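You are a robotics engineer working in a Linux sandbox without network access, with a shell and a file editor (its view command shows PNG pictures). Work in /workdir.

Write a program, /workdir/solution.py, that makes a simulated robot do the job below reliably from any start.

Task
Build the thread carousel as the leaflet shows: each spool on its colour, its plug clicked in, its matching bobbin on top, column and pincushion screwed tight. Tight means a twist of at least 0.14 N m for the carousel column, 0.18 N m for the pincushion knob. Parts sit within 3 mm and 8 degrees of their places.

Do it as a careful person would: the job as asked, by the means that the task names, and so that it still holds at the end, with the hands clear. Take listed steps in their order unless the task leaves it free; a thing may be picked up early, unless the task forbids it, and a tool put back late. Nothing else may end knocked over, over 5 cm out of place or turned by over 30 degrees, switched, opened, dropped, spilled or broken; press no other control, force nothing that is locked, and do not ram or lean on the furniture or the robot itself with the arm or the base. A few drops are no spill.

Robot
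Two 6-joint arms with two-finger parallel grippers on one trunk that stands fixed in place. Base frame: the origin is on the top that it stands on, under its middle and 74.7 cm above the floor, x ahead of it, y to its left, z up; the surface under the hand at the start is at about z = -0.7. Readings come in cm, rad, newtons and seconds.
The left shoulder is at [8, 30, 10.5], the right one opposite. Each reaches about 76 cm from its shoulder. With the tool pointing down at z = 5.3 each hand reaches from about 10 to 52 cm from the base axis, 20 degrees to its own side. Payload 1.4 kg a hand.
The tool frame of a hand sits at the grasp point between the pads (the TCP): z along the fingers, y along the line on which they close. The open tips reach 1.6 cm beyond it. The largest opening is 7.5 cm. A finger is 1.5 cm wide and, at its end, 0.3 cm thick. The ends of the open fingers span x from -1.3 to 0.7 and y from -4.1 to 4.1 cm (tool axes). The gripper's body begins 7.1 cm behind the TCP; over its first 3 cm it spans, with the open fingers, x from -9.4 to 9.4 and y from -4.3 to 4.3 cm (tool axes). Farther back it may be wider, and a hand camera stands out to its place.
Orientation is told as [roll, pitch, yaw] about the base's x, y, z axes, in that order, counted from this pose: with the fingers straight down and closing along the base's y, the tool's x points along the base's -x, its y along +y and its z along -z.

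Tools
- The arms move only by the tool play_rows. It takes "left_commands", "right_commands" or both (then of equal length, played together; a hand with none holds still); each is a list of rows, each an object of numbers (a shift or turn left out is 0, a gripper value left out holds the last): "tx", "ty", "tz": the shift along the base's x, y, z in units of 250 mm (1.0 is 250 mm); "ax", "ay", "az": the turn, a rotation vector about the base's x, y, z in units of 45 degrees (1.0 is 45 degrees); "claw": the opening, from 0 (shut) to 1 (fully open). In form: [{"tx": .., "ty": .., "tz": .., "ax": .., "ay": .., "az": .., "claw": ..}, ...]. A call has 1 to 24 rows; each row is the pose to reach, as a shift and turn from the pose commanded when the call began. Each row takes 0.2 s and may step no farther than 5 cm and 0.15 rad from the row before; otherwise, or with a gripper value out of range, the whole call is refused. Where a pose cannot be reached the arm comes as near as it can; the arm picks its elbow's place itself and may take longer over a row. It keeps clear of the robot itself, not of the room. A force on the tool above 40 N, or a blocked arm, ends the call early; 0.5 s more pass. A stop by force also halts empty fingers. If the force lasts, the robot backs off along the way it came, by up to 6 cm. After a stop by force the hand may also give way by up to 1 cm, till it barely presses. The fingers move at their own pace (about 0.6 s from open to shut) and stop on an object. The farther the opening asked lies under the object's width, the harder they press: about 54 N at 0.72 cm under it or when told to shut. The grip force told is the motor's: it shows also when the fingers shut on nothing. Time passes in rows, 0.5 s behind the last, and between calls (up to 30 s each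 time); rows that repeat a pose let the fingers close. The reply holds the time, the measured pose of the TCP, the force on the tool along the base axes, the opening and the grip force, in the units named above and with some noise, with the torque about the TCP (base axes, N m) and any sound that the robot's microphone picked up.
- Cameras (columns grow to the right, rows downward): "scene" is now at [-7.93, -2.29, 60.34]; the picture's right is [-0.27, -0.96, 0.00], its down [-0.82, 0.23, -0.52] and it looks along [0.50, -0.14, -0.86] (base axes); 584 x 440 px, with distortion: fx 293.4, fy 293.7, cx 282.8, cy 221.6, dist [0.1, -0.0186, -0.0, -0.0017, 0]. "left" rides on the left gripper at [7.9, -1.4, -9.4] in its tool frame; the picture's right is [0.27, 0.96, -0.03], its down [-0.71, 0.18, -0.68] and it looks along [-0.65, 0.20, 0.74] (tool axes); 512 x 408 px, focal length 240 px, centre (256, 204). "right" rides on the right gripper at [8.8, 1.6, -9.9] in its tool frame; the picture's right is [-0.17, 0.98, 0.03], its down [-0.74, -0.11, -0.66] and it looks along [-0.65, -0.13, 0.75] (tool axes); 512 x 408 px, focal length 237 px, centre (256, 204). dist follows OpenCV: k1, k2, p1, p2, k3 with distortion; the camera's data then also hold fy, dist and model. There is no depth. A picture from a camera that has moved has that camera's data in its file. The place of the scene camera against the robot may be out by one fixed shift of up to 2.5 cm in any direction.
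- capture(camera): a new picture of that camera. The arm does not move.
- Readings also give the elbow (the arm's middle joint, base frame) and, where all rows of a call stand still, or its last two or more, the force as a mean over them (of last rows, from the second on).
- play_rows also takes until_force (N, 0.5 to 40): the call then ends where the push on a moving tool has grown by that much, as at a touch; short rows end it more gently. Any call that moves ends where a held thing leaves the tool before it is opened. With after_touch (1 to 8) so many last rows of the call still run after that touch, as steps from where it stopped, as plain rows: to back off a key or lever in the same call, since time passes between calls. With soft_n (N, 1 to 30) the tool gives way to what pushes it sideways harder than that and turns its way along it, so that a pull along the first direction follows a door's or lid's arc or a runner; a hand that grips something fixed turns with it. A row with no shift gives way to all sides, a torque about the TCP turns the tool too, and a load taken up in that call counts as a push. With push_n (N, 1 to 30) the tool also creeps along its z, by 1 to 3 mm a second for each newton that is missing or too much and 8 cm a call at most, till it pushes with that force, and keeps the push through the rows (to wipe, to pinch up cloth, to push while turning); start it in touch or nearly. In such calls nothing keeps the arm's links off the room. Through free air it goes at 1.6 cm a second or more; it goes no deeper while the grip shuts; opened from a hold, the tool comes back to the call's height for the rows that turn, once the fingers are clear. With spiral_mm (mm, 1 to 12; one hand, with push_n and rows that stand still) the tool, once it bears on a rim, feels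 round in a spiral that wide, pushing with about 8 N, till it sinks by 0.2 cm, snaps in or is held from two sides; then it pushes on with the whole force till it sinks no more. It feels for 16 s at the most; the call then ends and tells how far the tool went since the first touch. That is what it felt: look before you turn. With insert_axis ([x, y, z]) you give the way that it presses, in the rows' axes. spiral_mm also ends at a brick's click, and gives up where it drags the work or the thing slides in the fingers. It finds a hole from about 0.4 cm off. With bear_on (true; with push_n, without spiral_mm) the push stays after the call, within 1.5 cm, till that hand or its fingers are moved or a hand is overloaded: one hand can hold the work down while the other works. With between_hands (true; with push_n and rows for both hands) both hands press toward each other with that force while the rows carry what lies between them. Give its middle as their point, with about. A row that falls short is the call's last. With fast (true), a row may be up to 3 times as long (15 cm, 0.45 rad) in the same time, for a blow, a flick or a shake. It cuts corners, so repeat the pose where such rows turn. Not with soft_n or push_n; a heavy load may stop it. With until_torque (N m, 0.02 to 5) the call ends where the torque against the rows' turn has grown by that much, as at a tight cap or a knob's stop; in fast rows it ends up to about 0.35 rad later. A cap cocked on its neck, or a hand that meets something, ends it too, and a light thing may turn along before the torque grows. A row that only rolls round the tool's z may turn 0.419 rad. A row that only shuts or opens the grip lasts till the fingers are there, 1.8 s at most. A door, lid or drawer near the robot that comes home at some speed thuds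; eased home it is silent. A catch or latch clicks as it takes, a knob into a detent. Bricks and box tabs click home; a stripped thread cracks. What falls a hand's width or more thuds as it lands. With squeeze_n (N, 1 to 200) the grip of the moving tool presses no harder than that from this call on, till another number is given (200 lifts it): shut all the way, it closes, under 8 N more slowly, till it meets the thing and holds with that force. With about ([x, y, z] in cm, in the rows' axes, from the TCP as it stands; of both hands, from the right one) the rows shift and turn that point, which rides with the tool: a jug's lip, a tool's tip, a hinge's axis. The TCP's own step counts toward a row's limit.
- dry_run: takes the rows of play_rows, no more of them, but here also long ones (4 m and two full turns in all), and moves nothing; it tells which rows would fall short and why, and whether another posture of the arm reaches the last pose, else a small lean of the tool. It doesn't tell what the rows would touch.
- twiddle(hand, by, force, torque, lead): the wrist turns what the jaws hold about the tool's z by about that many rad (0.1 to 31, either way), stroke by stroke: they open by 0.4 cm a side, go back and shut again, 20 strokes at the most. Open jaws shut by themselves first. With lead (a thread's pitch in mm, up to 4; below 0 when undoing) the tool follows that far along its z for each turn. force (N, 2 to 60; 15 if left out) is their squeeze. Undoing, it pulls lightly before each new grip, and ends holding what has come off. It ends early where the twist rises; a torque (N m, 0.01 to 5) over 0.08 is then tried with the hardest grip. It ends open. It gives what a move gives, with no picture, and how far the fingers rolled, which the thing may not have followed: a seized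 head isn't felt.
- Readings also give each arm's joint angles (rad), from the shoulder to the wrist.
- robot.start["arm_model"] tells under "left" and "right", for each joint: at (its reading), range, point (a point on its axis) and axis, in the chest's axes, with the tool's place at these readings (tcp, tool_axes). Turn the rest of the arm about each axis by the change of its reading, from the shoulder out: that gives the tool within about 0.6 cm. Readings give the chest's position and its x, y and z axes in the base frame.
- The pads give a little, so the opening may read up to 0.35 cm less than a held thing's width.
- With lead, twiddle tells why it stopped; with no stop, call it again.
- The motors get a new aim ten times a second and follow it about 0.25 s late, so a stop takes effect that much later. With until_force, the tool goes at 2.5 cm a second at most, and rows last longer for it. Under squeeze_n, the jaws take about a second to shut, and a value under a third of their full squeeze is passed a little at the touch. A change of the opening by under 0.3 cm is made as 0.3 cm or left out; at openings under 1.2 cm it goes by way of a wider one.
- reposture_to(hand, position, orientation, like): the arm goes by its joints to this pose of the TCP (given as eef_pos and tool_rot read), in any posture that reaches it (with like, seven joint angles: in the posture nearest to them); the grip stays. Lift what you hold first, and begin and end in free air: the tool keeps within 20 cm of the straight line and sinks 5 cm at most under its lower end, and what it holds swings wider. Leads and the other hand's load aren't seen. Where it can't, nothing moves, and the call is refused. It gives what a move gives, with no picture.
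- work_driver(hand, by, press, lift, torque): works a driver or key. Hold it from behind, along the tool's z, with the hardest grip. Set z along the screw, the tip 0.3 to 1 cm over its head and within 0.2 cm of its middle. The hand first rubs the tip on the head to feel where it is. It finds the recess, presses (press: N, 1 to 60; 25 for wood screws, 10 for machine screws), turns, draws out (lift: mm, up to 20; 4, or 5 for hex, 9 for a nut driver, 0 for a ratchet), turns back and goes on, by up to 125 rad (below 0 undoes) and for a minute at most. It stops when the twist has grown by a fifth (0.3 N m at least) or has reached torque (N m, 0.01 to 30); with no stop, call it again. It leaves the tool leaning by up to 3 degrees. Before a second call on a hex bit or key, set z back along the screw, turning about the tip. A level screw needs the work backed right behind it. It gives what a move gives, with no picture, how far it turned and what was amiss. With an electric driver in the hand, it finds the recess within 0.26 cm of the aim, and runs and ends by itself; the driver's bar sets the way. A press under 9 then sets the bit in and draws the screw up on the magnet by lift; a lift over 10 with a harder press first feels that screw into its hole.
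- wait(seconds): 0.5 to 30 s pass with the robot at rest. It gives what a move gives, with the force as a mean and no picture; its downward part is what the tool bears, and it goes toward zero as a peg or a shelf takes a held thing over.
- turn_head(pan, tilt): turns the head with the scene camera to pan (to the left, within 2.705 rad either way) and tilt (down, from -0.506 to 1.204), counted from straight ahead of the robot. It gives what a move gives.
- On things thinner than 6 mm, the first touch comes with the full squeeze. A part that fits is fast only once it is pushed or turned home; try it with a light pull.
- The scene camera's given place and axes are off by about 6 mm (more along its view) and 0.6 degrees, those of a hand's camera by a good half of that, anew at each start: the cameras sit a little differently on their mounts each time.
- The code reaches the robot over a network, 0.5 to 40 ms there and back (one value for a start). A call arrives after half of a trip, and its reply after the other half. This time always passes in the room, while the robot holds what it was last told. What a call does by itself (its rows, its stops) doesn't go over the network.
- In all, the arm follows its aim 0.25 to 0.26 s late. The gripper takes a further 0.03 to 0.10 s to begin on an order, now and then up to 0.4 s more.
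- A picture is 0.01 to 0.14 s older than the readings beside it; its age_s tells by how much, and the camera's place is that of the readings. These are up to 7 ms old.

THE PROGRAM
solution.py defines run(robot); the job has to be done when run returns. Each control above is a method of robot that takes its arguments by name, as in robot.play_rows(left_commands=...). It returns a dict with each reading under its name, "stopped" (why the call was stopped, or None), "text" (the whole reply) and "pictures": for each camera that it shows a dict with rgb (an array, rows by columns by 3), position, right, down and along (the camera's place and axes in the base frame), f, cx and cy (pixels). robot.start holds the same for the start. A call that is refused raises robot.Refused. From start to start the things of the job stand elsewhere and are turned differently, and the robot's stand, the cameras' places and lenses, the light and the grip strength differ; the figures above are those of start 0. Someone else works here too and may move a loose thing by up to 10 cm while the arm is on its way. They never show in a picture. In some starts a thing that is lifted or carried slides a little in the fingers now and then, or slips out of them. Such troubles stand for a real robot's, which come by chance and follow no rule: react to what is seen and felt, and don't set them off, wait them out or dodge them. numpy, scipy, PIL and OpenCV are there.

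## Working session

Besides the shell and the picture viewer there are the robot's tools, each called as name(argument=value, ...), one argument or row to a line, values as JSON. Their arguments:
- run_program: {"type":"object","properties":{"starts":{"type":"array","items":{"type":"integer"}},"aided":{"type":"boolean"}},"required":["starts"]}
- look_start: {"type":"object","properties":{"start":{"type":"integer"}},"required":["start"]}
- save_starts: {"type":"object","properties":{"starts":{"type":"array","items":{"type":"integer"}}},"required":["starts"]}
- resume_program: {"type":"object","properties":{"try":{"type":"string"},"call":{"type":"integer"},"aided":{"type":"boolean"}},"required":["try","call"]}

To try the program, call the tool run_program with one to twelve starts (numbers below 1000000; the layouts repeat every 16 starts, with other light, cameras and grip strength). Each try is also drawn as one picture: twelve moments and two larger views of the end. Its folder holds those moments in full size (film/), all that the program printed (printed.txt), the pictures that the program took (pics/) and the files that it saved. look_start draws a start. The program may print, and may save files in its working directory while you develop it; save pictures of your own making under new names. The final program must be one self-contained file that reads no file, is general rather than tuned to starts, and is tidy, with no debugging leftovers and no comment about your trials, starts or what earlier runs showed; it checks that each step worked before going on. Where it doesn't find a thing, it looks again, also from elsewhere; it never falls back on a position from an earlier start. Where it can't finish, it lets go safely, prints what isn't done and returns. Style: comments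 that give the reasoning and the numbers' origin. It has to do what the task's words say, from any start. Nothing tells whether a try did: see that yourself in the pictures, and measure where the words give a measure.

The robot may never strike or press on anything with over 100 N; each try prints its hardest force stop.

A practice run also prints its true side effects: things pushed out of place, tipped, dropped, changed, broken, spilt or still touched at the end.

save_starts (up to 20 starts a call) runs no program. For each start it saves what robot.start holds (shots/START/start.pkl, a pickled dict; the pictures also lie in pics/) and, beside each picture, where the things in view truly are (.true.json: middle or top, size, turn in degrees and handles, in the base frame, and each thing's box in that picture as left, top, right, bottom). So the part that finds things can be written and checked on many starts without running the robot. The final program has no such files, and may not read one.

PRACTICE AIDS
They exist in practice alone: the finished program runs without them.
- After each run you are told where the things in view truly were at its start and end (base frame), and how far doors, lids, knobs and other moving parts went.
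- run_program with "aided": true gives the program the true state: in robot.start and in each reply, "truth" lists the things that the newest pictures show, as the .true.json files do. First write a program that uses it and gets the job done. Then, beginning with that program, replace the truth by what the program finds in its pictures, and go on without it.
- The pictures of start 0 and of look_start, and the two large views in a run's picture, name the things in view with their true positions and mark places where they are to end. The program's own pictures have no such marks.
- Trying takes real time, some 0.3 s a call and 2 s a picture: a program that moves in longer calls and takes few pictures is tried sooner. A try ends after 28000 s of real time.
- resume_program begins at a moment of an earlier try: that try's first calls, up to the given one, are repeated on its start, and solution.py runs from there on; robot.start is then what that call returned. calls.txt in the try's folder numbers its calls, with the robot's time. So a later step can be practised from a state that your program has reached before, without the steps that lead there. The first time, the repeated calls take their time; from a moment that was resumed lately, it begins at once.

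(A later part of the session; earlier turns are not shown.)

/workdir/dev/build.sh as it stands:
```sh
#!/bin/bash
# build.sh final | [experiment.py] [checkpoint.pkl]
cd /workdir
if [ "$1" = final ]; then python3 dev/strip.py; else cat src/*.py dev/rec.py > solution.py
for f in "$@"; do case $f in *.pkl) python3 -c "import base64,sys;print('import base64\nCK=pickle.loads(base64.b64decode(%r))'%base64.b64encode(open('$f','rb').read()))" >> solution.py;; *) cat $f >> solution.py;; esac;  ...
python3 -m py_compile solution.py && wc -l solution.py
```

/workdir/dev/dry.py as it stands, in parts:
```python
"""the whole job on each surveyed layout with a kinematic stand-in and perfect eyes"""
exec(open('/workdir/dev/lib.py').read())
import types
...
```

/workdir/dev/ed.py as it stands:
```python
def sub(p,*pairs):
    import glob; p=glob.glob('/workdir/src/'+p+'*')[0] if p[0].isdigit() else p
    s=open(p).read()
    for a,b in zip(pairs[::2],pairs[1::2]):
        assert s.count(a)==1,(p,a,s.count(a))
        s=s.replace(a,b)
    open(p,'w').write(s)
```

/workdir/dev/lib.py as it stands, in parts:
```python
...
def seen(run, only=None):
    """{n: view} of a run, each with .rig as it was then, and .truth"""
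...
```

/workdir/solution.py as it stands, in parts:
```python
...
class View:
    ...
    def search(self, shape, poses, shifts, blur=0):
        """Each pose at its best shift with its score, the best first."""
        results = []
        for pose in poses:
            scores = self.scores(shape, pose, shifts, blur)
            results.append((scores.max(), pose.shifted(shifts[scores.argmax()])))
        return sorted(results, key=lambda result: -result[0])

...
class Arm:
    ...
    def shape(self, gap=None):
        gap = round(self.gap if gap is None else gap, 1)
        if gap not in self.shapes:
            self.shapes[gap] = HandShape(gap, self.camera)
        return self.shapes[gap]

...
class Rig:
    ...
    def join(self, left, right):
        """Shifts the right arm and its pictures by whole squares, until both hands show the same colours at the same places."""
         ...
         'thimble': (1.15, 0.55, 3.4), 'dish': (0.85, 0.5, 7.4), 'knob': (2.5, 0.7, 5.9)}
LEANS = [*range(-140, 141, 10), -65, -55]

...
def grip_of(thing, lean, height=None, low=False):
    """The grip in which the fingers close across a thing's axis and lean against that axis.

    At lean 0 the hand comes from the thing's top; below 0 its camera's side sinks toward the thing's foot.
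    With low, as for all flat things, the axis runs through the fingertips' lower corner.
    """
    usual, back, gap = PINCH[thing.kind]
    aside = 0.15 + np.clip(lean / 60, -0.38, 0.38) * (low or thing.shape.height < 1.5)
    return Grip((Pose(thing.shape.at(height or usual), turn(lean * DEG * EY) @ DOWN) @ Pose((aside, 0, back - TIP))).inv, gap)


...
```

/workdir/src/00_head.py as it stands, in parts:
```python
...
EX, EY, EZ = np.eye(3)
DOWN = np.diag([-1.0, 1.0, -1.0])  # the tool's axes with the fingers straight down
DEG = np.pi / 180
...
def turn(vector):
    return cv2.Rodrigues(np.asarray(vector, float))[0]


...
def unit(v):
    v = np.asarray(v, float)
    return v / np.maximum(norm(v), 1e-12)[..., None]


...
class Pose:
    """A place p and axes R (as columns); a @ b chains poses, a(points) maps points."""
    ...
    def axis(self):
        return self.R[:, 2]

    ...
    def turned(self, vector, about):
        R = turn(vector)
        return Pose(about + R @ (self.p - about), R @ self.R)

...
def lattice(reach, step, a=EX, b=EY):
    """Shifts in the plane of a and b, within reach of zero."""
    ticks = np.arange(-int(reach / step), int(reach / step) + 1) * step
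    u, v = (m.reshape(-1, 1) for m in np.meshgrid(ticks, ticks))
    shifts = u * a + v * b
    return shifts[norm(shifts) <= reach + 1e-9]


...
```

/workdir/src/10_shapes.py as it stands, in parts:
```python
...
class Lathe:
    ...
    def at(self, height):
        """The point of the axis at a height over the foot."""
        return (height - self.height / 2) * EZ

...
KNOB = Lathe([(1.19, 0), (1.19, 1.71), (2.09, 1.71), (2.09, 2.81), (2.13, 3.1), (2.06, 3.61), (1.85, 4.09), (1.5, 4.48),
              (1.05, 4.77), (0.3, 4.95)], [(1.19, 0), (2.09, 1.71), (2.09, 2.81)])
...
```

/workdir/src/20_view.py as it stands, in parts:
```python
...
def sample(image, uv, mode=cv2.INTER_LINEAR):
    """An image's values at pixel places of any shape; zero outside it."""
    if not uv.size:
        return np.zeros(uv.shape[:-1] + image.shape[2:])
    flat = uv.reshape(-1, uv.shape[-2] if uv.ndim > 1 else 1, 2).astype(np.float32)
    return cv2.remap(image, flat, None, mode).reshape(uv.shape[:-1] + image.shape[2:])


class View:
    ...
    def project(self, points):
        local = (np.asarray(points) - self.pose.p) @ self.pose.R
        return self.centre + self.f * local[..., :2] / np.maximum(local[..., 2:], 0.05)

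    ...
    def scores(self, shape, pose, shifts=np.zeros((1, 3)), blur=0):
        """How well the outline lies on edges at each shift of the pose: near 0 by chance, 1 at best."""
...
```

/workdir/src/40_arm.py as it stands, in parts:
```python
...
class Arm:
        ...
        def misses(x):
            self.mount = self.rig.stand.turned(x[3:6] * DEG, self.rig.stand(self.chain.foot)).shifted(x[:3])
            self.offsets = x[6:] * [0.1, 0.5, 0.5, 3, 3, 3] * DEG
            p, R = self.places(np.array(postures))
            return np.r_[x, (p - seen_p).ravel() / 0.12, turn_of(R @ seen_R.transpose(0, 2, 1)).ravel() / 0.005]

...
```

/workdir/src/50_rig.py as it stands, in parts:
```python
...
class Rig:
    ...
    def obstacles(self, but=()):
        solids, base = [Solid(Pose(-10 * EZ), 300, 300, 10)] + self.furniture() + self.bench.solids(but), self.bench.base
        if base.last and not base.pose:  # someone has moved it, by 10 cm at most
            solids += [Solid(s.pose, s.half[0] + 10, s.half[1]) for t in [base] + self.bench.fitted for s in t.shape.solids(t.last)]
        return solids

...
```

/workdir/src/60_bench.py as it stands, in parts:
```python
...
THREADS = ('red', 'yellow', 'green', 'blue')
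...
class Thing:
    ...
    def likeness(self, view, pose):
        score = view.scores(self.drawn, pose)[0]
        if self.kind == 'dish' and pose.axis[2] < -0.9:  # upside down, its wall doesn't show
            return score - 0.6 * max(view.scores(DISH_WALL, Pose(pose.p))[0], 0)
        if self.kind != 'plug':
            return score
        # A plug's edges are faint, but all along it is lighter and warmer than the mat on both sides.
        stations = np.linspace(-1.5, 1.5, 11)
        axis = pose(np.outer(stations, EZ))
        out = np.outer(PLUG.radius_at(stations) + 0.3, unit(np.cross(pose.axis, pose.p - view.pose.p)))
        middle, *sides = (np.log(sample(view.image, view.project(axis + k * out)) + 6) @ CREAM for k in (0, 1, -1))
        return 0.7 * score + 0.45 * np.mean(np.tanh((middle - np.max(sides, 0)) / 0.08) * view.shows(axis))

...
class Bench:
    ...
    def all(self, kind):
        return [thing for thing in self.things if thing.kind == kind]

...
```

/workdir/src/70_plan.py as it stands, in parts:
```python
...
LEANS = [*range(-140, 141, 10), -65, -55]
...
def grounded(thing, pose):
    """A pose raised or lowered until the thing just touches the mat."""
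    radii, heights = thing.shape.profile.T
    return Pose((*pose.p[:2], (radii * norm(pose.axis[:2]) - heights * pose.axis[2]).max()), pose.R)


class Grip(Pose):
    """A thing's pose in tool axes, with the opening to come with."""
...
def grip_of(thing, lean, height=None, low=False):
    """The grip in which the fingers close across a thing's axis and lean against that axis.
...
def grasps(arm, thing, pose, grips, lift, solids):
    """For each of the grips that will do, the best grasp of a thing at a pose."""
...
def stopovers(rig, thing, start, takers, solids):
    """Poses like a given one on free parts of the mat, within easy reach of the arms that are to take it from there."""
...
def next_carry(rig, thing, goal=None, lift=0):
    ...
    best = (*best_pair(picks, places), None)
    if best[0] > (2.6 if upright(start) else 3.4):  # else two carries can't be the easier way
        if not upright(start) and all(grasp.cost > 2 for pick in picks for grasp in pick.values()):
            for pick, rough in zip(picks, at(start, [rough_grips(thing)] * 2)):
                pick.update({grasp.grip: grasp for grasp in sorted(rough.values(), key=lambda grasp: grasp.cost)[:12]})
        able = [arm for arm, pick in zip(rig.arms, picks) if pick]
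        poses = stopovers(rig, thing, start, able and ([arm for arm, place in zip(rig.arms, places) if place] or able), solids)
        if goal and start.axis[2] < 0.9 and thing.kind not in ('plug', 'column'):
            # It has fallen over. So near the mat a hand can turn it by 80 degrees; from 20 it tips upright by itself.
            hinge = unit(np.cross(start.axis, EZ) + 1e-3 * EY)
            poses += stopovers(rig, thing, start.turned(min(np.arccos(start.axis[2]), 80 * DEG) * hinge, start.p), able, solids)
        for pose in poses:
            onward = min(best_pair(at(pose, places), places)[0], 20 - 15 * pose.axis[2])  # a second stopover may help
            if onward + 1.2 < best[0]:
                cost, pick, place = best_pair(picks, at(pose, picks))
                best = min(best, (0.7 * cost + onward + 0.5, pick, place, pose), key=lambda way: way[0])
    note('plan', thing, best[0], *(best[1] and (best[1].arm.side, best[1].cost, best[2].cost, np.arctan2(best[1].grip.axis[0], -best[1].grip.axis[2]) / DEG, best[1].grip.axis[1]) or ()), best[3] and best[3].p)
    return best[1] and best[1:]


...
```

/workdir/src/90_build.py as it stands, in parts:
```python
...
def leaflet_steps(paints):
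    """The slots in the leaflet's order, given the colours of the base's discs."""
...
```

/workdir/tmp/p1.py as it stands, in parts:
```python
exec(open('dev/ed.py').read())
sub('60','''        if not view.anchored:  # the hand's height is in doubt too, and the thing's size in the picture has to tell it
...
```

View /workdir/tmp/m.png

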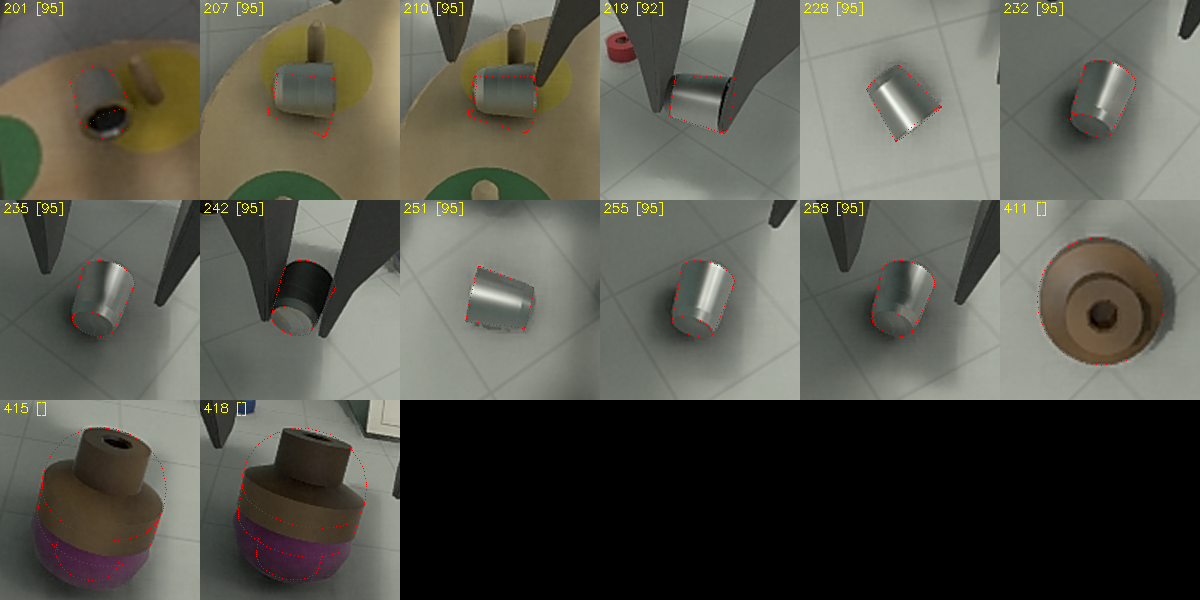

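```bash
cd /workdir && cat > tmp/p.py <<'E'
exec(open('dev/ed.py').read())
sub('60', """        if self.kind != 'plug':
            return score
""", """        if self.kind == 'knob' and pose.axis[2] > 0.9:  # from above it is round either way up, but its wood lacks the blue
            _, green, blue = sample(view.image, view.project(pose(KNOB.at(4.3) + lattice(1, 0.5)))).mean(0)
            return score / 2 if green > 1.15 * blue else score
        if self.kind != 'plug':
            return score
""")
sub('70', """            # It has fallen over. So near the mat a hand can turn it by 80 degrees; from 20 it tips upright by itself.
            hinge = unit(np.cross(start.axis, EZ) + 1e-3 * EY)
            poses += stopovers(rig, thing, start.turned(min(np.arccos(start.axis[2]), 80 * DEG) * hinge, start.p), able, solids)
""", """            # It has fallen over. So near the mat a hand can turn it by 70 degrees or so; the rest of the way it tips by itself.
            hinge = unit(np.cross(start.axis, EZ) + 1e-3 * EY)
            for angle in {min(np.arccos(max(start.axis[2], -1)), most * DEG) for most in (80, 68)}:
                poses += stopovers(rig, thing, start.turned(angle * hinge, start.p), able, solids)
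""")
E
python3 tmp/p.py; ls runs/039_start100/ck* | tr '\n' ' '; cat > tmp/a.py <<'E'
exec(open('dev/lib.py').read())
v=seen('runs/039_start100',[228])[228]; rig=v.rig; B=rig.bench; slots=leaflet_steps(THREADS)
t=B.all('thimble')[0]; p0=t.pose; solids=rig.obstacles([t]); a=rig.arms[0]
for kind,tilts in (('thimble',(98,18,30,38)),('dish',(180,112,100,90,22,10,0)),('knob',(180,112,100,90,62,22,10,0))):
  th=B.all(kind)[0]; G=[grip_of(th,l) for l in LEANS]
  for tilt in tilts:
    ok=set()
    for yaw in range(0,360,40):
        pose=grounded(th,Pose(p0.p,turn(yaw*DEG*EZ)@turn(tilt*DEG*EY)))
        ok|={LEANS[G.index(g)] for g in grasps(a,th,pose,G,3,solids)}
    print(kind,tilt,sorted(ok))
E
python3 tmp/a.py
```

```text
runs/039_start100/ck0070.pkl runs/039_start100/ck0124.pkl runs/039_start100/ck0223.pkl runs/039_start100/ck0247.pkl runs/039_start100/ck0269.pkl runs/039_start100/ck0292.pkl runs/039_start100/ck0315.pkl runs/039_start100/ck0339.pkl runs/039_start100/ck0362.pkl runs/039_start100/ck0405.pkl runs/039_start100/ck0418.pkl runs/039_start100/ck0432.pkl runs/039_start100/ck0447.pkl runs/039_start100/ck0461.pkl runs/039_start100/ck0475.pkl runs/039_start100/ck0489.pkl runs/039_start100/ck0503.pkl runs/039_start100/ck0538.pkl thimble 98 [-120, -110, -100, -90, -80, -70, 80, 90, 100, 110, 120, 130]
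thimble 18 [-65, -60, -55, -50, -40, -30, -20, -10, 0, 10, 20, 30, 40, 50]
thimble 30 [-70, -65, -60, -55, -50, -40, -30, -20, -10, 0, 10, 20, 30, 40, 50, 60, 70]
thimble 38 [-80, -70, -65, -60, -55, -50, -40, -30, -20, -10, 0, 10, 20, 30, 40, 50, 60, 70]
dish 180 []
dish 112 [-140, -130, -120, -110, -100, -90, -80, 70, 80, 90, 100, 110, 120, 130, 140]
dish 100 [-140, -130, -120, -110, -100, -90, -80, -70, -65, 50, 60, 70, 80, 90, 100, 110, 120, 130, 140]
dish 90 [-140, -130, -120, -110, -100, -90, -80, -70, -65, -60, -55, 40, 50, 60, 70, 80, 90, 100, 110, 120, 130]
dish 22 [-70, -65, -60, -55, -50, -40, -30, -20, -10, 0, 10, 20, 30, 40, 50, 60]
dish 10 [-55, -50, -40, -30, -20, -10, 0, 10, 20, 30, 40, 50]
dish 0 [-40, -30, -20, -10, 0, 10, 20, 30]
knob 180 [-140, 130, 140]
knob 112 [-140, -130, -120, -110, -100, -90, 70, 80, 90, 100, 110, 120, 130, 140]
knob 100 [-140, -130, -120, -110, -100, -90, -80, 60, 70, 80, 90, 100, 110, 120, 130, 140]
knob 90 [-130, -120, -110, -100, -90, -80, -70, -65, 50, 60, 70, 80, 90, 100, 110, 120, 130]
knob 62 [-110, -100, -90, -80, -70, -65, -60, -55, -50, -40, 20, 30, 40, 50, 60, 70, 80, 90, 100]
knob 22 [-70, -65, -60, -55, -50, -40, -30, -20, -10, 0, 10, 20, 30, 40, 50, 60]
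knob 10 [-60, -55, -50, -40, -30, -20, -10, 0, 10, 20, 30, 40, 50]
knob 0 [-50, -40, -30, -20, -10, 0, 10, 20, 30, 40]
```

```bash
cd /workdir && cat > tmp/p.py <<'E'
exec(open('dev/ed.py').read())
sub('70', "LEANS = [*range(-140, 141, 10)", "LEANS = [*range(-150, 151, 10)",
"""    aside = 0.15 + np.clip(lean / 60, -0.38, 0.38) * (low or thing.shape.height < 1.5)
""", """    flat = thing.shape.height < 1.5
    if flat and abs(lean) > 120:  # it is upside down
        usual = thing.shape.height - usual
    aside = 0.15 + np.clip(lean / 60, -0.38, 0.38) * (low or flat)
""")
E
python3 tmp/p.py; python3 tmp/a.py | grep -E "dish (180|100)"; cat > dev/strip.py <<'E'
"""solution.py from src, without the notes"""
import glob,re
s=''.join(open(f).read() for f in sorted(glob.glob('/workdir/src/*.py')))
keep=[l for l in s.split('\n') if not re.search(r"\bnote\(|\bcheckpoint\(|finger_score|self\.misses =",l)]
open('/workdir/solution.py','w').write('\n'.join(keep))
E
grep -nE "finger_score|misses" src/*.py | cut -c1-170; dev/build.sh final; python3 -m pyflakes solution.py; cp solution.py tmp/final0.py; dev/build.sh
```

```text
dish 180 []
dish 100 [-150, -140, -130, -120, -110, -100, -90, -80, -70, -65, 50, 60, 70, 80, 90, 100, 110, 120, 130, 140]
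src/20_view.py:250:    def misses(x):  # in units of a quarter pixel, which is what a stroke of 20 pixels is good for
src/20_view.py:257:        miss = misses(x).ravel()
src/20_view.py:262:    good = np.abs(misses(x)).max(1) < 2.8
src/40_arm.py:376:        def misses(x):
src/40_arm.py:382:        self.misses = misses(least_squares(misses, np.zeros(12), loss='soft_l1', f_scale=2, max_nfev=12).x)
src/40_arm.py:418:        self.finger_score = [view.scores(fingers, pose)[0] for view in views], pose.p
2294 solution.py
2424 solution.py
python3.13: No module named pyflakes
```

```bash
cd /workdir && cat > tmp/p.py <<'E'
exec(open('dev/ed.py').read())
sub('70', """        usual = thing.shape.height - usual
""", """        return Grip(grip_of(thing, lean - 180 * np.sign(lean)) @ Pose(R=DOWN), gap)
""")
sub('40', "        self.misses = misses(least_squares(", "        misses(least_squares(", """        self.finger_score = [view.scores(fingers, pose)[0] for view in views], pose.p
""", "")
E
python3 tmp/p.py; python3 tmp/a.py | grep -E "dish (180|100)"; sed -n 362,384p src/40_arm.py; dev/build.sh
```

```text
dish 180 [-150, 140, 150]
dish 100 [-150, -140, -130, -120, -110, -100, -90, -80, -70, -65, 50, 60, 70, 80, 90, 100, 110, 120, 130, 140]
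        strokes = strokes_of(view.rgb)
        places = view.on_plane(strokes.mean(1), 0)
        if len(strokes):
            strokes = strokes[view.past_load().past(self.rig.bench.solids()).shows(places) & self.rig.on_mat(places)]
        seen = pose_on_grid(view, strokes, *((0.3, 0.01) if self.records else (1.5, 0.07)))
        view.pose, view.anchored = seen or view.pose, seen is not None
        return view

    def calibrate(self):
        """Fits the arm's mount and its joints' offsets to the records; what is left is about 1 mm and 0.3 degrees."""
        postures, hands = zip(*self.records)
        seen_p, seen_R = np.array([hand.p for hand in hands]), np.array([hand.R for hand in hands])
        self.residue = Pose()

        def misses(x):
            self.mount = self.rig.stand.turned(x[3:6] * DEG, self.rig.stand(self.chain.foot)).shifted(x[:3])
            self.offsets = x[6:] * [0.1, 0.5, 0.5, 3, 3, 3] * DEG
            p, R = self.places(np.array(postures))
            return np.r_[x, (p - seen_p).ravel() / 0.12, turn_of(R @ seen_R.transpose(0, 2, 1)).ravel() / 0.005]

        misses(least_squares(misses, np.zeros(12), loss='soft_l1', f_scale=2, max_nfev=12).x)

    def look_at(self, spot, distance, avoid=None, slant=0.0):
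2423 solution.py
```

run_program(
  starts=[101,200,201,202,203,204,205,206,207,208,213,214],
)

```text
start 101: the program ran to its end; ended at 1513 s after 900 calls; force stops 0; side effects: none; picture: runs/040_start101/film.png
truly, at the start (base frame, cm): carousel base middle [35.2, -3.8, 1.3], turned -83.0 degrees; red silk bobbin middle [22.0, 0.1, -0.3], turned 127.0 degrees; yellow silk spool middle [49.9, -15.0, 1.4], turned 157.0 degrees; yellow silk bobbin middle [48.0, 3.0, -0.3], turned 167.0 degrees; green silk spool middle [19.3, 22.3, 1.4], turned 89.0 degrees; green silk bobbin middle [17.1, 25.9, -0.3], turned 81.0 degrees; blue silk spool middle [36.8, 18.4, 1.4], turned -7.0 degrees; blue silk bobbin middle [32.0, 7.7, -0.3], turned 37.0 degrees; quilting thimble middle [40.2, -34.0, 0.2], turned 128.0 degrees; brass dish middle [58.4, -36.2, -0.2], turned -117.0 degrees; bobbin plug middle [31.9, -18.4, -0.1], turned 46.0 degrees; bobbin plug middle [40.4, -27.8, -0.1], turned -128.0 degrees; bobbin plug middle [46.4, -22.0, -0.1], turned -11.0 degrees; bobbin plug middle [15.5, -24.6, -0.1], turned 82.0 degrees; carousel column middle [11.7, -3.6, 0.6], turned 169.0 degrees; pincushion knob middle [41.7, 25.9, 1.6], turned 155.0 degrees
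truly, at the end (base frame, cm): carousel base middle [35.0, -3.5, 1.3], turned -87.0 degrees; red silk spool middle [33.5, -8.9, 3.4], turned -60.0 degrees; red silk bobbin middle [33.5, -8.9, 7.2], turned 124.0 degrees; yellow silk spool middle [39.7, -6.6, 3.4], turned -35.0 degrees; yellow silk bobbin middle [39.7, -6.6, 7.2], turned -137.0 degrees; green silk spool middle [39.3, -0.1, 3.4], turned -125.0 degrees; green silk bobbin middle [39.3, -0.1, 7.2], turned 123.0 degrees; blue silk spool middle [32.9, 1.6, 3.4], turned -56.0 degrees; blue silk bobbin middle [32.9, 1.6, 7.2], turned 50.0 degrees; quilting thimble middle [29.4, -3.8, 2.2], turned 139.0 degrees; brass dish middle [34.9, -3.5, 10.6], turned -75.0 degrees; bobbin plug middle [39.7, -6.6, 6.1], turned -88.0 degrees; bobbin plug middle [39.3, -0.1, 6.1], turned 73.0 degrees; bobbin plug middle [32.9, 1.6, 6.1], turned -168.0 degrees; bobbin plug middle [33.5, -8.9, 6.1], turned -82.0 degrees; carousel column middle [35.0, -3.5, 6.3], turned -79.0 degrees
The carousel is built.
real 1835 in calls 1639 cpu 112 calls 900

start 200: the program ran to its end; ended at 1610 s after 941 calls; force stops 0; side effects: none; picture: runs/040_start200/film.png
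truly, at the start (base frame, cm): carousel base middle [40.1, -13.5, 2.0], turned -70.0 degrees; red silk spool middle [35.3, 7.0, 2.1], turned -26.0 degrees; red silk bobbin middle [45.8, 13.6, 0.4], turned -114.0 degrees; yellow silk spool middle [33.6, 13.4, 2.1], turned 74.0 degrees; yellow silk bobbin middle [34.4, -3.0, 0.4], turned -26.0 degrees; green silk spool middle [46.7, 7.5, 2.1], turned 86.0 degrees; green silk bobbin middle [35.4, 27.4, 0.4], turned 116.0 degrees; blue silk spool middle [20.6, 21.1, 2.1], turned 180.0 degrees; blue silk bobbin middle [14.4, 8.2, 0.4], turned 114.0 degrees; quilting thimble middle [23.3, -19.4, 0.9], turned -60.0 degrees; brass dish middle [39.1, -43.5, 0.5], turned 108.0 degrees; bobbin plug middle [34.6, -29.1, 0.7], turned -144.0 degrees; bobbin plug middle [59.5, -36.2, 0.7], turned 26.0 degrees; bobbin plug middle [27.9, -25.5, 0.7], turned -66.0 degrees; bobbin plug middle [19.7, -27.8, 0.7], turned 138.0 degrees; carousel column middle [55.1, -25.6, 1.4], turned 40.0 degrees
truly, at the end (base frame, cm): carousel base middle [40.1, -13.3, 2.0], turned -71.0 degrees; red silk spool middle [40.2, -18.9, 4.1], turned -38.0 degrees; red silk bobbin middle [40.2, -18.9, 7.9], turned 139.0 degrees; yellow silk spool middle [45.4, -14.9, 4.1], turned 4.0 degrees; yellow silk bobbin middle [45.4, -14.9, 7.9], turned -87.0 degrees; green silk spool middle [43.4, -8.8, 4.1], turned 17.0 degrees; green silk bobbin middle [43.3, -8.8, 7.9], turned 84.0 degrees; blue silk spool middle [36.8, -8.8, 4.1], turned -137.0 degrees; blue silk bobbin middle [36.8, -8.8, 7.9], turned 58.0 degrees; quilting thimble middle [34.8, -15.1, 2.9], turned -120.0 degrees; brass dish middle [40.1, -13.3, 11.3], turned 137.0 degrees; bobbin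 plug middle [36.8, -8.8, 6.8], turned 138.0 degrees; bobbin plug middle [40.2, -18.9, 6.8], turned 159.0 degrees; bobbin plug middle [43.4, -8.8, 6.8], turned 152.0 degrees; bobbin plug middle [45.4, -14.9, 6.8], turned -96.0 degrees; carousel column middle [40.1, -13.3, 7.0], turned 119.0 degrees
The carousel is built.
real 1851 in calls 1651 cpu 107 calls 941

start 201: the program ran to its end; ended at 1569 s after 882 calls; force stops 0; side effects: none; picture: runs/040_start201/film.png
truly, at the start (base frame, cm): carousel base middle [41.8, 6.7, 1.5], turned -172.0 degrees; red silk spool middle [18.3, 25.0, 1.6], turned -35.0 degrees; red silk bobbin middle [41.8, 26.1, -0.1], turned 135.0 degrees; yellow silk spool middle [23.2, 0.7, 1.6], turned 162.0 degrees; green silk spool middle [38.5, 22.7, 1.6], turned -90.0 degrees; green silk bobbin middle [27.3, 31.3, -0.1], turned 157.0 degrees; blue silk spool middle [54.5, 26.9, 1.6], turned 93.0 degrees; blue silk bobbin middle [37.0, 43.8, -0.1], turned 108.0 degrees; quilting thimble middle [31.2, -6.7, 0.4], turned -135.0 degrees; brass dish middle [49.6, -27.0, 0.0], turned -127.0 degrees; bobbin plug middle [22.5, 15.7, 0.2], turned -174.0 degrees; bobbin plug middle [52.1, 11.7, 0.2], turned 112.0 degrees; bobbin plug middle [19.2, 6.1, 0.2], turned 71.0 degrees; bobbin plug middle [26.6, -26.0, 0.2], turned -71.0 degrees; carousel column middle [18.2, -20.3, 0.9], turned 145.0 degrees; pincushion knob middle [46.1, 30.2, 1.8], turned -159.0 degrees
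truly, at the end (base frame, cm): carousel base middle [41.7, 6.7, 1.5], turned -172.0 degrees; red silk spool middle [36.3, 7.7, 3.6], turned 175.0 degrees; red silk bobbin middle [36.3, 7.7, 7.4], turned 75.0 degrees; yellow silk spool middle [39.2, 1.8, 3.6], turned 160.0 degrees; yellow silk bobbin middle [39.2, 1.9, 7.4], turned 62.0 degrees; green silk spool middle [45.6, 2.7, 3.6], turned -132.0 degrees; green silk bobbin middle [45.6, 2.7, 7.4], turned 108.0 degrees; blue silk spool middle [46.7, 9.2, 3.6], turned -88.0 degrees; blue silk bobbin middle [46.8, 9.1, 7.4], turned 18.0 degrees; quilting thimble middle [41.0, 12.3, 2.4], turned -150.0 degrees; brass dish middle [41.8, 6.8, 10.8], turned -96.0 degrees; bobbin plug middle [39.2, 1.8, 6.3], turned -160.0 degrees; bobbin plug middle [45.6, 2.7, 6.3], turned -66.0 degrees; bobbin plug middle [46.7, 9.2, 6.3], turned 83.0 degrees; bobbin plug middle [36.3, 7.7, 6.3], turned -140.0 degrees; carousel column middle [41.7, 6.7, 6.5], turned 111.0 degrees
Setback: the column slipped out of the fingers.
The carousel is built.
real 1831 in calls 1619 cpu 113 calls 882

start 202: the program ran to its end; ended at 1435 s after 848 calls; force stops 0; side effects: none; picture: runs/040_start202/film.png
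truly, at the start (base frame, cm): carousel base middle [18.8, -1.0, 1.8], turned 0.0 degrees; red silk spool middle [45.0, 28.1, 1.9], turned 163.0 degrees; red silk bobbin middle [39.6, 22.2, 0.2], turned -151.0 degrees; yellow silk spool middle [37.4, 29.6, 1.9], turned -110.0 degrees; yellow silk bobbin middle [50.5, 22.7, 0.2], turned 177.0 degrees; green silk spool middle [32.5, 42.1, 1.9], turned -120.0 degrees; green silk bobbin middle [38.8, 10.2, 0.2], turned 156.0 degrees; blue silk spool middle [22.9, -28.1, 1.9], turned 105.0 degrees; blue silk bobbin middle [44.2, 13.3, 0.2], turned 154.0 degrees; quilting thimble middle [55.7, -32.1, 0.7], turned 64.0 degrees; brass dish middle [40.9, -31.8, 0.3], turned -36.0 degrees; bobbin plug middle [50.5, -11.0, 0.5], turned -45.0 degrees; bobbin plug middle [32.7, -9.6, 0.5], turned 122.0 degrees; bobbin plug middle [15.4, -20.8, 0.5], turned -151.0 degrees; bobbin plug middle [19.5, -35.2, 0.5], turned -139.0 degrees; carousel column middle [38.0, -1.6, 1.2], turned 163.0 degrees
truly, at the end (base frame, cm): carousel base middle [18.8, -1.0, 1.8], turned -1.0 degrees; red silk spool middle [24.1, -2.8, 3.9], turned 177.0 degrees; red silk bobbin middle [24.2, -2.8, 7.7], turned -151.0 degrees; yellow silk spool middle [22.2, 3.4, 3.9], turned 133.0 degrees; yellow silk bobbin middle [22.2, 3.5, 7.7], turned 147.0 degrees; green silk spool middle [15.6, 3.5, 3.9], turned 164.0 degrees; green silk bobbin middle [15.6, 3.5, 7.7], turned 156.0 degrees; blue silk spool middle [13.5, -2.8, 3.9], turned -91.0 degrees; blue silk bobbin middle [13.5, -2.8, 7.7], turned 109.0 degrees; quilting thimble middle [18.8, -6.6, 2.7], turned 154.0 degrees; brass dish middle [18.8, -1.0, 11.1], turned 23.0 degrees; bobbin plug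 middle [15.6, 3.5, 6.6], turned 62.0 degrees; bobbin plug middle [13.5, -2.8, 6.6], turned -40.0 degrees; bobbin plug middle [22.2, 3.4, 6.6], turned 66.0 degrees; carousel column middle [18.8, -1.0, 6.8], turned -44.0 degrees; pincushion knob middle [18.8, -1.0, 13.3], turned -145.0 degrees
The carousel is built.
real 1655 in calls 1466 cpu 103 calls 848

start 203: the program ran to its end; ended at 1336 s after 818 calls; force stops 0; side effects: none; picture: runs/040_start203/film.png
truly, at the start (base frame, cm): carousel base middle [24.0, -8.5, 1.6], turned -108.0 degrees; red silk spool middle [8.5, 7.9, 1.6], turned -86.0 degrees; red silk bobbin middle [39.6, 24.2, 0.0], turned 66.0 degrees; yellow silk spool middle [40.3, -1.2, 1.6], turned 82.0 degrees; yellow silk bobbin middle [30.1, 14.9, 0.0], turned -64.0 degrees; green silk spool middle [43.6, -12.6, 1.6], turned 73.0 degrees; green silk bobbin middle [41.5, 8.8, 0.0], turned 117.0 degrees; blue silk spool middle [67.8, -34.1, 1.6], turned 2.0 degrees; blue silk bobbin middle [21.5, 6.3, 0.0], turned -9.0 degrees; quilting thimble middle [29.0, -30.6, 0.5], turned -12.0 degrees; brass dish middle [49.8, -38.4, 0.1], turned -98.0 degrees; bobbin plug middle [26.2, -52.7, 0.2], turned 177.0 degrees; bobbin plug middle [39.4, -25.7, 0.2], turned 46.0 degrees; bobbin plug middle [17.5, -27.5, 0.2], turned 157.0 degrees; bobbin plug middle [46.7, -46.2, 0.2], turned 85.0 degrees; carousel column middle [48.4, -32.1, 0.9], turned -148.0 degrees
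truly, at the end (base frame, cm): carousel base middle [24.1, -8.6, 1.6], turned -108.0 degrees; red silk spool middle [20.8, -13.1, 3.6], turned -162.0 degrees; red silk bobbin middle [20.8, -13.1, 7.5], turned 36.0 degrees; yellow silk spool middle [27.3, -13.2, 3.6], turned 154.0 degrees; yellow silk bobbin middle [27.3, -13.1, 7.5], turned -49.0 degrees; green silk spool middle [29.4, -6.9, 3.6], turned 43.0 degrees; green silk bobbin middle [29.4, -6.9, 7.5], turned 72.0 degrees; blue silk spool middle [24.0, -3.0, 3.6], turned 76.0 degrees; blue silk bobbin middle [24.0, -3.0, 7.5], turned 7.0 degrees; quilting thimble middle [18.7, -6.8, 2.5], turned 78.0 degrees; brass dish middle [24.0, -8.6, 10.9], turned 22.0 degrees; bobbin plug middle [20.8, -13.1, 6.4], turned -78.0 degrees; bobbin plug middle [24.0, -3.0, 6.3], turned 44.0 degrees; bobbin plug middle [29.4, -6.9, 6.3], turned 42.0 degrees; bobbin plug middle [27.3, -13.2, 6.3], turned -63.0 degrees; carousel column middle [24.1, -8.6, 6.5], turned -45.0 degrees
The carousel is built.
real 1586 in calls 1399 cpu 110 calls 818

start 204: the program ran to its end; ended at 1407 s after 851 calls; force stops 0; side effects: none; picture: runs/040_start204/film.png
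truly, at the start (base frame, cm): carousel base middle [34.0, -1.1, 1.7], turned -91.0 degrees; red silk spool middle [37.2, 19.1, 1.7], turned 21.0 degrees; red silk bobbin middle [48.7, -8.7, 0.1], turned -8.0 degrees; yellow silk spool middle [23.7, 40.4, 1.7], turned 1.0 degrees; yellow silk bobbin middle [45.2, 18.5, 0.1], turned 103.0 degrees; green silk spool middle [41.5, 38.3, 1.7], turned -155.0 degrees; green silk bobbin middle [27.4, 29.2, 0.1], turned 51.0 degrees; blue silk spool middle [58.4, -35.1, 1.7], turned -91.0 degrees; blue silk bobbin middle [33.4, 14.1, 0.1], turned 80.0 degrees; quilting thimble middle [15.5, -15.5, 0.5], turned -91.0 degrees; brass dish middle [14.5, -0.1, 0.2], turned -103.0 degrees; bobbin plug middle [44.8, -29.4, 0.3], turned -164.0 degrees; bobbin plug middle [49.8, -18.2, 0.3], turned 45.0 degrees; bobbin plug middle [30.3, -16.0, 0.3], turned -53.0 degrees; bobbin plug middle [23.8, -21.8, 0.3], turned -119.0 degrees; carousel column middle [26.5, -31.6, 1.0], turned -162.0 degrees
truly, at the end (base frame, cm): carousel base middle [34.0, -1.2, 1.7], turned -91.0 degrees; red silk spool middle [32.3, -6.4, 3.7], turned -52.0 degrees; red silk bobbin middle [32.3, -6.4, 7.6], turned 23.0 degrees; yellow silk spool middle [38.5, -4.5, 3.7], turned -71.0 degrees; yellow silk bobbin middle [38.6, -4.6, 7.6], turned 103.0 degrees; green silk spool middle [38.6, 2.1, 3.7], turned 161.0 degrees; green silk bobbin middle [38.5, 2.2, 7.6], turned -25.0 degrees; blue silk spool middle [32.4, 4.1, 3.7], turned -166.0 degrees; blue silk bobbin middle [32.4, 4.1, 7.6], turned 20.0 degrees; quilting thimble middle [28.5, -1.2, 2.5], turned 74.0 degrees; brass dish middle [34.1, -1.2, 11.0], turned -43.0 degrees; bobbin plug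 middle [32.4, 4.1, 6.4], turned 174.0 degrees; bobbin plug middle [38.6, 2.1, 6.4], turned 55.0 degrees; bobbin plug middle [38.5, -4.5, 6.4], turned -62.0 degrees; bobbin plug middle [32.3, -6.4, 6.4], turned 158.0 degrees; carousel column middle [34.0, -1.2, 6.6], turned -49.0 degrees
The carousel is built.
real 1716 in calls 1531 cpu 97 calls 851

start 205: the program ran to its end; ended at 1333 s after 820 calls; force stops 0; side effects: none; picture: runs/040_start205/film.png
truly, at the start (base frame, cm): carousel base middle [39.1, -9.4, 1.5], turned -10.0 degrees; red silk spool middle [25.7, -0.7, 1.5], turned 77.0 degrees; red silk bobbin middle [37.7, 30.3, -0.1], turned 77.0 degrees; yellow silk spool middle [37.0, 8.7, 1.5], turned -128.0 degrees; yellow silk bobbin middle [19.7, 5.2, -0.1], turned -125.0 degrees; green silk spool middle [42.1, 24.0, 1.5], turned -129.0 degrees; green silk bobbin middle [42.7, 36.9, -0.1], turned -140.0 degrees; blue silk spool middle [19.8, 19.5, 1.5], turned 86.0 degrees; blue silk bobbin middle [30.1, 19.3, -0.1], turned 74.0 degrees; quilting thimble middle [14.5, 1.8, 0.4], turned 67.0 degrees; bobbin plug middle [46.0, -27.1, 0.1], turned -53.0 degrees; bobbin plug middle [44.8, -31.6, 0.1], turned -42.0 degrees; bobbin plug middle [14.3, -6.6, 0.1], turned -73.0 degrees; bobbin plug middle [13.0, -28.9, 0.1], turned -137.0 degrees; carousel column middle [13.6, -13.5, 0.8], turned -7.0 degrees; pincushion knob middle [17.6, -22.2, 1.7], turned -2.0 degrees
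truly, at the end (base frame, cm): carousel base middle [39.1, -9.4, 1.5], turned -10.0 degrees; red silk spool middle [44.1, -12.1, 3.5], turned 34.0 degrees; red silk bobbin middle [44.1, -12.2, 7.4], turned 31.0 degrees; yellow silk spool middle [43.2, -5.5, 3.5], turned 90.0 degrees; yellow silk bobbin middle [43.2, -5.6, 7.4], turned -169.0 degrees; green silk spool middle [36.7, -4.4, 3.5], turned -174.0 degrees; green silk bobbin middle [36.7, -4.4, 7.4], turned 145.0 degrees; blue silk spool middle [33.6, -10.2, 3.5], turned 56.0 degrees; blue silk bobbin middle [33.6, -10.2, 7.4], turned 89.0 degrees; quilting thimble middle [38.1, -14.9, 2.4], turned 67.0 degrees; brass dish middle [39.1, -9.5, 10.8], turned 138.0 degrees; bobbin plug middle [33.6, -10.2, 6.3], turned 143.0 degrees; bobbin plug middle [43.2, -5.5, 6.2], turned 93.0 degrees; bobbin plug middle [36.7, -4.4, 6.2], turned 159.0 degrees; bobbin plug middle [44.1, -12.1, 6.2], turned -65.0 degrees; carousel column middle [39.1, -9.4, 6.4], turned -68.0 degrees
The carousel is built.
real 1579 in calls 1411 cpu 95 calls 820

start 206: the program ran to its end; ended at 1510 s after 929 calls; force stops 1, the hardest at 40 N; side effects: none; picture: runs/040_start206/film.png
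truly, at the start (base frame, cm): carousel base middle [38.4, 1.5, 1.3], turned -115.0 degrees; red silk spool middle [25.7, 10.1, 1.4], turned -177.0 degrees; red silk bobbin middle [44.8, 28.3, -0.3], turned 132.0 degrees; yellow silk spool middle [41.2, 20.0, 1.4], turned 153.0 degrees; yellow silk bobbin middle [34.1, 13.2, -0.3], turned -3.0 degrees; green silk spool middle [57.4, 29.3, 1.4], turned 1.0 degrees; green silk bobbin middle [50.0, -4.0, -0.3], turned 94.0 degrees; blue silk spool middle [52.0, 8.6, 1.4], turned 12.0 degrees; blue silk bobbin middle [46.2, 11.9, -0.3], turned -83.0 degrees; quilting thimble middle [20.2, 5.2, 0.2], turned 18.0 degrees; brass dish middle [52.1, -32.8, -0.2], turned -26.0 degrees; bobbin plug middle [17.8, -20.1, 0.0], turned -73.0 degrees; bobbin plug middle [27.4, -16.9, 0.0], turned -61.0 degrees; bobbin plug middle [23.1, -30.4, 0.0], turned -126.0 degrees; bobbin plug middle [12.9, 2.6, 0.0], turned 100.0 degrees; carousel column middle [40.3, -31.2, 0.7], turned 109.0 degrees
truly, at the end (base frame, cm): carousel base middle [38.4, 1.5, 1.3], turned -115.0 degrees; red silk spool middle [34.6, -2.6, 3.4], turned 170.0 degrees; red silk bobbin middle [34.7, -2.6, 7.2], turned 116.0 degrees; yellow silk spool middle [41.2, -3.3, 3.4], turned 136.0 degrees; yellow silk bobbin middle [41.3, -3.3, 7.2], turned 28.0 degrees; green silk spool middle [43.9, 2.6, 3.4], turned -44.0 degrees; green silk bobbin middle [43.9, 2.6, 7.2], turned 153.0 degrees; blue silk spool middle [39.1, 7.0, 3.4], turned -51.0 degrees; blue silk bobbin middle [39.2, 7.0, 7.2], turned -38.0 degrees; quilting thimble middle [33.4, 4.0, 2.2], turned 48.0 degrees; brass dish middle [38.4, 1.6, 10.6], turned -11.0 degrees; bobbin plug middle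 [43.9, 2.6, 6.1], turned 71.0 degrees; bobbin plug middle [41.2, -3.3, 6.1], turned -66.0 degrees; bobbin plug middle [34.6, -2.6, 6.1], turned 149.0 degrees; bobbin plug middle [39.1, 7.0, 6.1], turned -179.0 degrees; carousel column middle [38.4, 1.5, 6.3], turned -70.0 degrees
Setback: the plug is not where it was.
Setback: the right arm stopped: stopped in row 3 (right hand): the force on the tool passed its limit at 40 N (the readings are from after the stop); the commanded pose is now the measured one.
The carousel is built.
real 1798 in calls 1613 cpu 107 calls 929

start 207: the program ran to its end; ended at 1336 s after 822 calls; force stops 0; side effects: none; picture: runs/040_start207/film.png
truly, at the start (base frame, cm): carousel base middle [27.7, 15.6, 2.0], turned 153.0 degrees; red silk spool middle [8.9, -3.3, 2.0], turned 102.0 degrees; red silk bobbin middle [44.1, 9.4, 0.4], turned 173.0 degrees; yellow silk spool middle [42.3, 33.7, 2.0], turned -61.0 degrees; yellow silk bobbin middle [46.0, 24.0, 0.4], turned -139.0 degrees; green silk spool middle [41.0, 48.2, 2.0], turned -32.0 degrees; green silk bobbin middle [54.3, 13.4, 0.4], turned -169.0 degrees; blue silk spool middle [47.8, 16.2, 2.0], turned 81.0 degrees; blue silk bobbin middle [61.1, 34.6, 0.4], turned 110.0 degrees; quilting thimble middle [36.7, 3.1, 0.9], turned 143.0 degrees; brass dish middle [45.3, -14.1, 0.5], turned -146.0 degrees; bobbin plug middle [32.0, -3.0, 0.6], turned -15.0 degrees; bobbin plug middle [44.8, -34.7, 0.6], turned -159.0 degrees; bobbin plug middle [48.8, -29.9, 0.6], turned -115.0 degrees; bobbin plug middle [24.2, -4.3, 0.6], turned 116.0 degrees; carousel column middle [23.9, -28.5, 1.3], turned -27.0 degrees
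truly, at the end (base frame, cm): carousel base middle [27.6, 15.5, 2.0], turned 152.0 degrees; red silk spool middle [23.7, 19.6, 4.0], turned 133.0 degrees; red silk bobbin middle [23.7, 19.5, 7.9], turned 126.0 degrees; yellow silk spool middle [22.6, 13.1, 4.0], turned 163.0 degrees; yellow silk bobbin middle [22.6, 13.0, 7.9], turned 175.0 degrees; green silk spool middle [28.4, 10.1, 4.0], turned -122.0 degrees; green silk bobbin middle [28.5, 10.1, 7.9], turned 146.0 degrees; blue silk spool middle [33.2, 14.5, 4.0], turned 111.0 degrees; blue silk bobbin middle [33.2, 14.5, 7.9], turned 124.0 degrees; quilting thimble middle [30.3, 20.5, 2.9], turned 172.0 degrees; brass dish middle [27.7, 15.5, 11.3], turned -57.0 degrees; bobbin plug middle [23.7, 19.6, 6.8], turned 82.0 degrees; bobbin plug middle [22.6, 13.1, 6.7], turned -170.0 degrees; bobbin plug middle [33.2, 14.5, 6.7], turned -49.0 degrees; carousel column middle [27.6, 15.5, 6.9], turned -141.0 degrees; pincushion knob middle [27.6, 15.5, 13.4], turned -167.0 degrees
The carousel is built.
real 1538 in calls 1343 cpu 103 calls 822

start 208: the program ran to its end; ended at 1476 s after 877 calls; force stops 0; side effects: none; picture: runs/040_start208/film.png
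truly, at the start (base frame, cm): carousel base middle [34.3, -12.4, 1.5], turned -102.0 degrees; red silk spool middle [13.9, 4.4, 1.5], turned -87.0 degrees; red silk bobbin middle [38.8, 5.6, -0.1], turned 90.0 degrees; yellow silk spool middle [46.8, 2.6, 1.5], turned 5.0 degrees; yellow silk bobbin middle [35.9, 13.2, -0.1], turned -75.0 degrees; green silk spool middle [50.2, 17.2, 1.5], turned 178.0 degrees; green silk bobbin middle [39.3, 22.6, -0.1], turned 83.0 degrees; blue silk spool middle [26.5, 2.1, 1.5], turned -72.0 degrees; blue silk bobbin middle [39.6, 0.5, -0.1], turned -71.0 degrees; quilting thimble middle [51.4, -1.0, 0.4], turned -148.0 degrees; brass dish middle [40.6, -38.0, 0.0], turned -169.0 degrees; bobbin plug middle [46.8, -27.1, 0.1], turned -158.0 degrees; bobbin plug middle [18.1, -17.7, 0.1], turned -97.0 degrees; bobbin plug middle [20.0, -30.3, 0.1], turned -177.0 degrees; bobbin plug middle [51.7, -48.9, 0.1], turned -72.0 degrees; carousel column middle [39.1, -26.7, 0.8], turned -71.0 degrees
truly, at the end (base frame, cm): carousel base middle [34.3, -12.3, 1.5], turned -103.0 degrees; red silk spool middle [31.4, -17.1, 3.5], turned -100.0 degrees; red silk bobbin middle [31.4, -17.1, 7.4], turned 90.0 degrees; yellow silk spool middle [38.0, -16.5, 3.5], turned 111.0 degrees; yellow silk bobbin middle [38.0, -16.5, 7.4], turned -90.0 degrees; green silk spool middle [39.4, -10.1, 3.5], turned 16.0 degrees; green silk bobbin middle [39.4, -10.2, 7.4], turned 23.0 degrees; blue silk spool middle [33.7, -6.7, 3.5], turned -78.0 degrees; blue silk bobbin middle [33.7, -6.7, 7.4], turned -12.0 degrees; quilting thimble middle [28.8, -11.0, 2.4], turned 122.0 degrees; brass dish middle [34.4, -12.3, 10.8], turned -139.0 degrees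; bobbin plug middle [33.7, -6.7, 6.3], turned 139.0 degrees; bobbin plug middle [39.4, -10.1, 6.2], turned 75.0 degrees; bobbin plug middle [38.0, -16.5, 6.2], turned -92.0 degrees; bobbin plug middle [31.4, -17.1, 6.2], turned 166.0 degrees; carousel column middle [34.3, -12.3, 6.5], turned 153.0 degrees
Setback: the thimble is not where it was.
The carousel is built.
real 1724 in calls 1538 cpu 107 calls 877

start 213: the program ran to its end; ended at 1528 s after 1130 calls; force stops 0; side effects: tc column on the floor; picture: runs/040_start213/film.png
truly, at the start (base frame, cm): carousel base middle [35.2, -3.8, 1.3], turned -83.0 degrees; red silk bobbin middle [22.0, 0.1, -0.3], turned 127.0 degrees; yellow silk spool middle [49.9, -15.0, 1.4], turned 157.0 degrees; yellow silk bobbin middle [48.0, 3.0, -0.3], turned 167.0 degrees; green silk spool middle [19.3, 22.3, 1.4], turned 89.0 degrees; green silk bobbin middle [17.1, 25.9, -0.3], turned 81.0 degrees; blue silk spool middle [36.8, 18.4, 1.4], turned -7.0 degrees; blue silk bobbin middle [32.0, 7.7, -0.3], turned 37.0 degrees; quilting thimble middle [40.2, -34.0, 0.2], turned 128.0 degrees; brass dish middle [58.4, -36.2, -0.2], turned -117.0 degrees; bobbin plug middle [31.9, -18.4, -0.1], turned 46.0 degrees; bobbin plug middle [40.4, -27.8, -0.1], turned -128.0 degrees; bobbin plug middle [46.4, -22.0, -0.1], turned -11.0 degrees; bobbin plug middle [15.5, -24.6, -0.1], turned 82.0 degrees; carousel column middle [11.7, -3.6, 0.6], turned 169.0 degrees; pincushion knob middle [41.7, 25.9, 1.6], turned 155.0 degrees
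truly, at the end (base frame, cm): carousel base middle [40.5, -7.2, 1.3], turned -83.0 degrees; red silk spool middle [25.4, -46.3, 1.4], turned -177.0 degrees; red silk bobbin middle [22.0, 0.1, -0.3], turned 127.0 degrees; yellow silk spool middle [49.9, -15.0, 1.4], turned 157.0 degrees; yellow silk bobbin middle [48.0, 3.0, -0.3], turned 167.0 degrees; green silk spool middle [19.3, 22.3, 1.4], turned 89.0 degrees; green silk bobbin middle [17.1, 25.9, -0.3], turned 81.0 degrees; blue silk spool middle [36.8, 18.4, 1.4], turned -7.0 degrees; blue silk bobbin middle [32.0, 7.7, -0.3], turned 37.0 degrees; quilting thimble middle [40.2, -34.0, 0.2], turned 128.0 degrees; brass dish middle [58.4, -36.2, -0.2], turned -117.0 degrees; bobbin plug middle [31.9, -18.4, -0.1], turned 46.0 degrees; bobbin plug middle [40.4, -27.8, -0.1], turned -128.0 degrees; bobbin plug middle [46.4, -22.0, -0.1], turned -11.0 degrees; bobbin plug middle [15.5, -24.6, -0.1], turned 82.0 degrees; pincushion knob middle [41.7, 25.9, 1.6], turned 155.0 degrees
Setback: the column slipped out of the fingers.
Setback: the carousel is not where it was.
Setback: the column is not to be found.
Setback: the column is not to be found.
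Setback: the column is not to be found.
Setback: the column is not to be found.
Setback: the column is not to be found.
Setback: the column is not to be found.
Setback: the column is not to be found.
Setback: the column is not to be found.
Setback: the column is not to be found.
Stopped: the column is not to be found.
Not done: column, red spool, yellow spool, green spool, blue spool, red plug, yellow plug, green plug, blue plug, red bobbin, yellow bobbin, green bobbin, blue bobbin, thimble, dish, knob.
real 1018 in calls 828 cpu 104 calls 1130

start 214: the program ran to its end; ended at 1495 s after 882 calls; force stops 0; side effects: none; picture: runs/040_start214/film.png
truly, at the start (base frame, cm): carousel base middle [36.7, 15.2, 2.1], turned -107.0 degrees; red silk bobbin middle [26.1, 28.8, 0.5], turned 95.0 degrees; yellow silk spool middle [48.3, 8.1, 2.1], turned 29.0 degrees; yellow silk bobbin middle [45.7, 37.7, 0.5], turned 52.0 degrees; green silk bobbin middle [16.0, 20.4, 0.5], turned -160.0 degrees; blue silk spool middle [47.4, -2.8, 2.1], turned -119.0 degrees; blue silk bobbin middle [48.4, 27.2, 0.5], turned 103.0 degrees; quilting thimble middle [30.3, -3.2, 1.0], turned -21.0 degrees; brass dish middle [38.4, -32.3, 0.6], turned -21.0 degrees; bobbin plug middle [45.8, -14.4, 0.7], turned 129.0 degrees; bobbin plug middle [42.4, -21.5, 0.7], turned -122.0 degrees; bobbin plug middle [34.6, 1.5, 0.7], turned 176.0 degrees; bobbin plug middle [24.0, 1.5, 0.7], turned -154.0 degrees; carousel column middle [15.7, -4.9, 1.4], turned -54.0 degrees; pincushion knob middle [32.8, 44.8, 2.3], turned -146.0 degrees; plug block middle [36.7, -11.6, 0.9], turned -97.0 degrees
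truly, at the end (base frame, cm): carousel base middle [36.7, 15.2, 2.1], turned -108.0 degrees; red silk spool middle [33.3, 10.7, 4.1], turned 77.0 degrees; red silk bobbin middle [33.3, 10.7, 8.0], turned 51.0 degrees; yellow silk spool middle [40.0, 10.6, 4.1], turned 16.0 degrees; yellow silk bobbin middle [39.9, 10.5, 8.0], turned -8.0 degrees; green silk spool middle [42.0, 16.9, 4.1], turned -97.0 degrees; green silk bobbin middle [42.0, 16.9, 8.1], turned -175.0 degrees; blue silk spool middle [36.7, 20.8, 4.1], turned -172.0 degrees; blue silk bobbin middle [36.8, 20.8, 8.0], turned 119.0 degrees; quilting thimble middle [31.4, 16.9, 3.0], turned 8.0 degrees; brass dish middle [36.8, 15.1, 11.4], turned 114.0 degrees; bobbin plug middle [42.0, 16.9, 7.0], turned 77.0 degrees; bobbin plug middle [33.3, 10.7, 6.8], turned -163.0 degrees; bobbin plug middle [40.0, 10.6, 6.9], turned -47.0 degrees; bobbin plug middle [36.7, 20.8, 6.8], turned 72.0 degrees; carousel column middle [36.7, 15.2, 7.1], turned -58.0 degrees
Setback: the red spool has been moved.
The carousel is built.
real 1726 in calls 1591 cpu 94 calls 882
```

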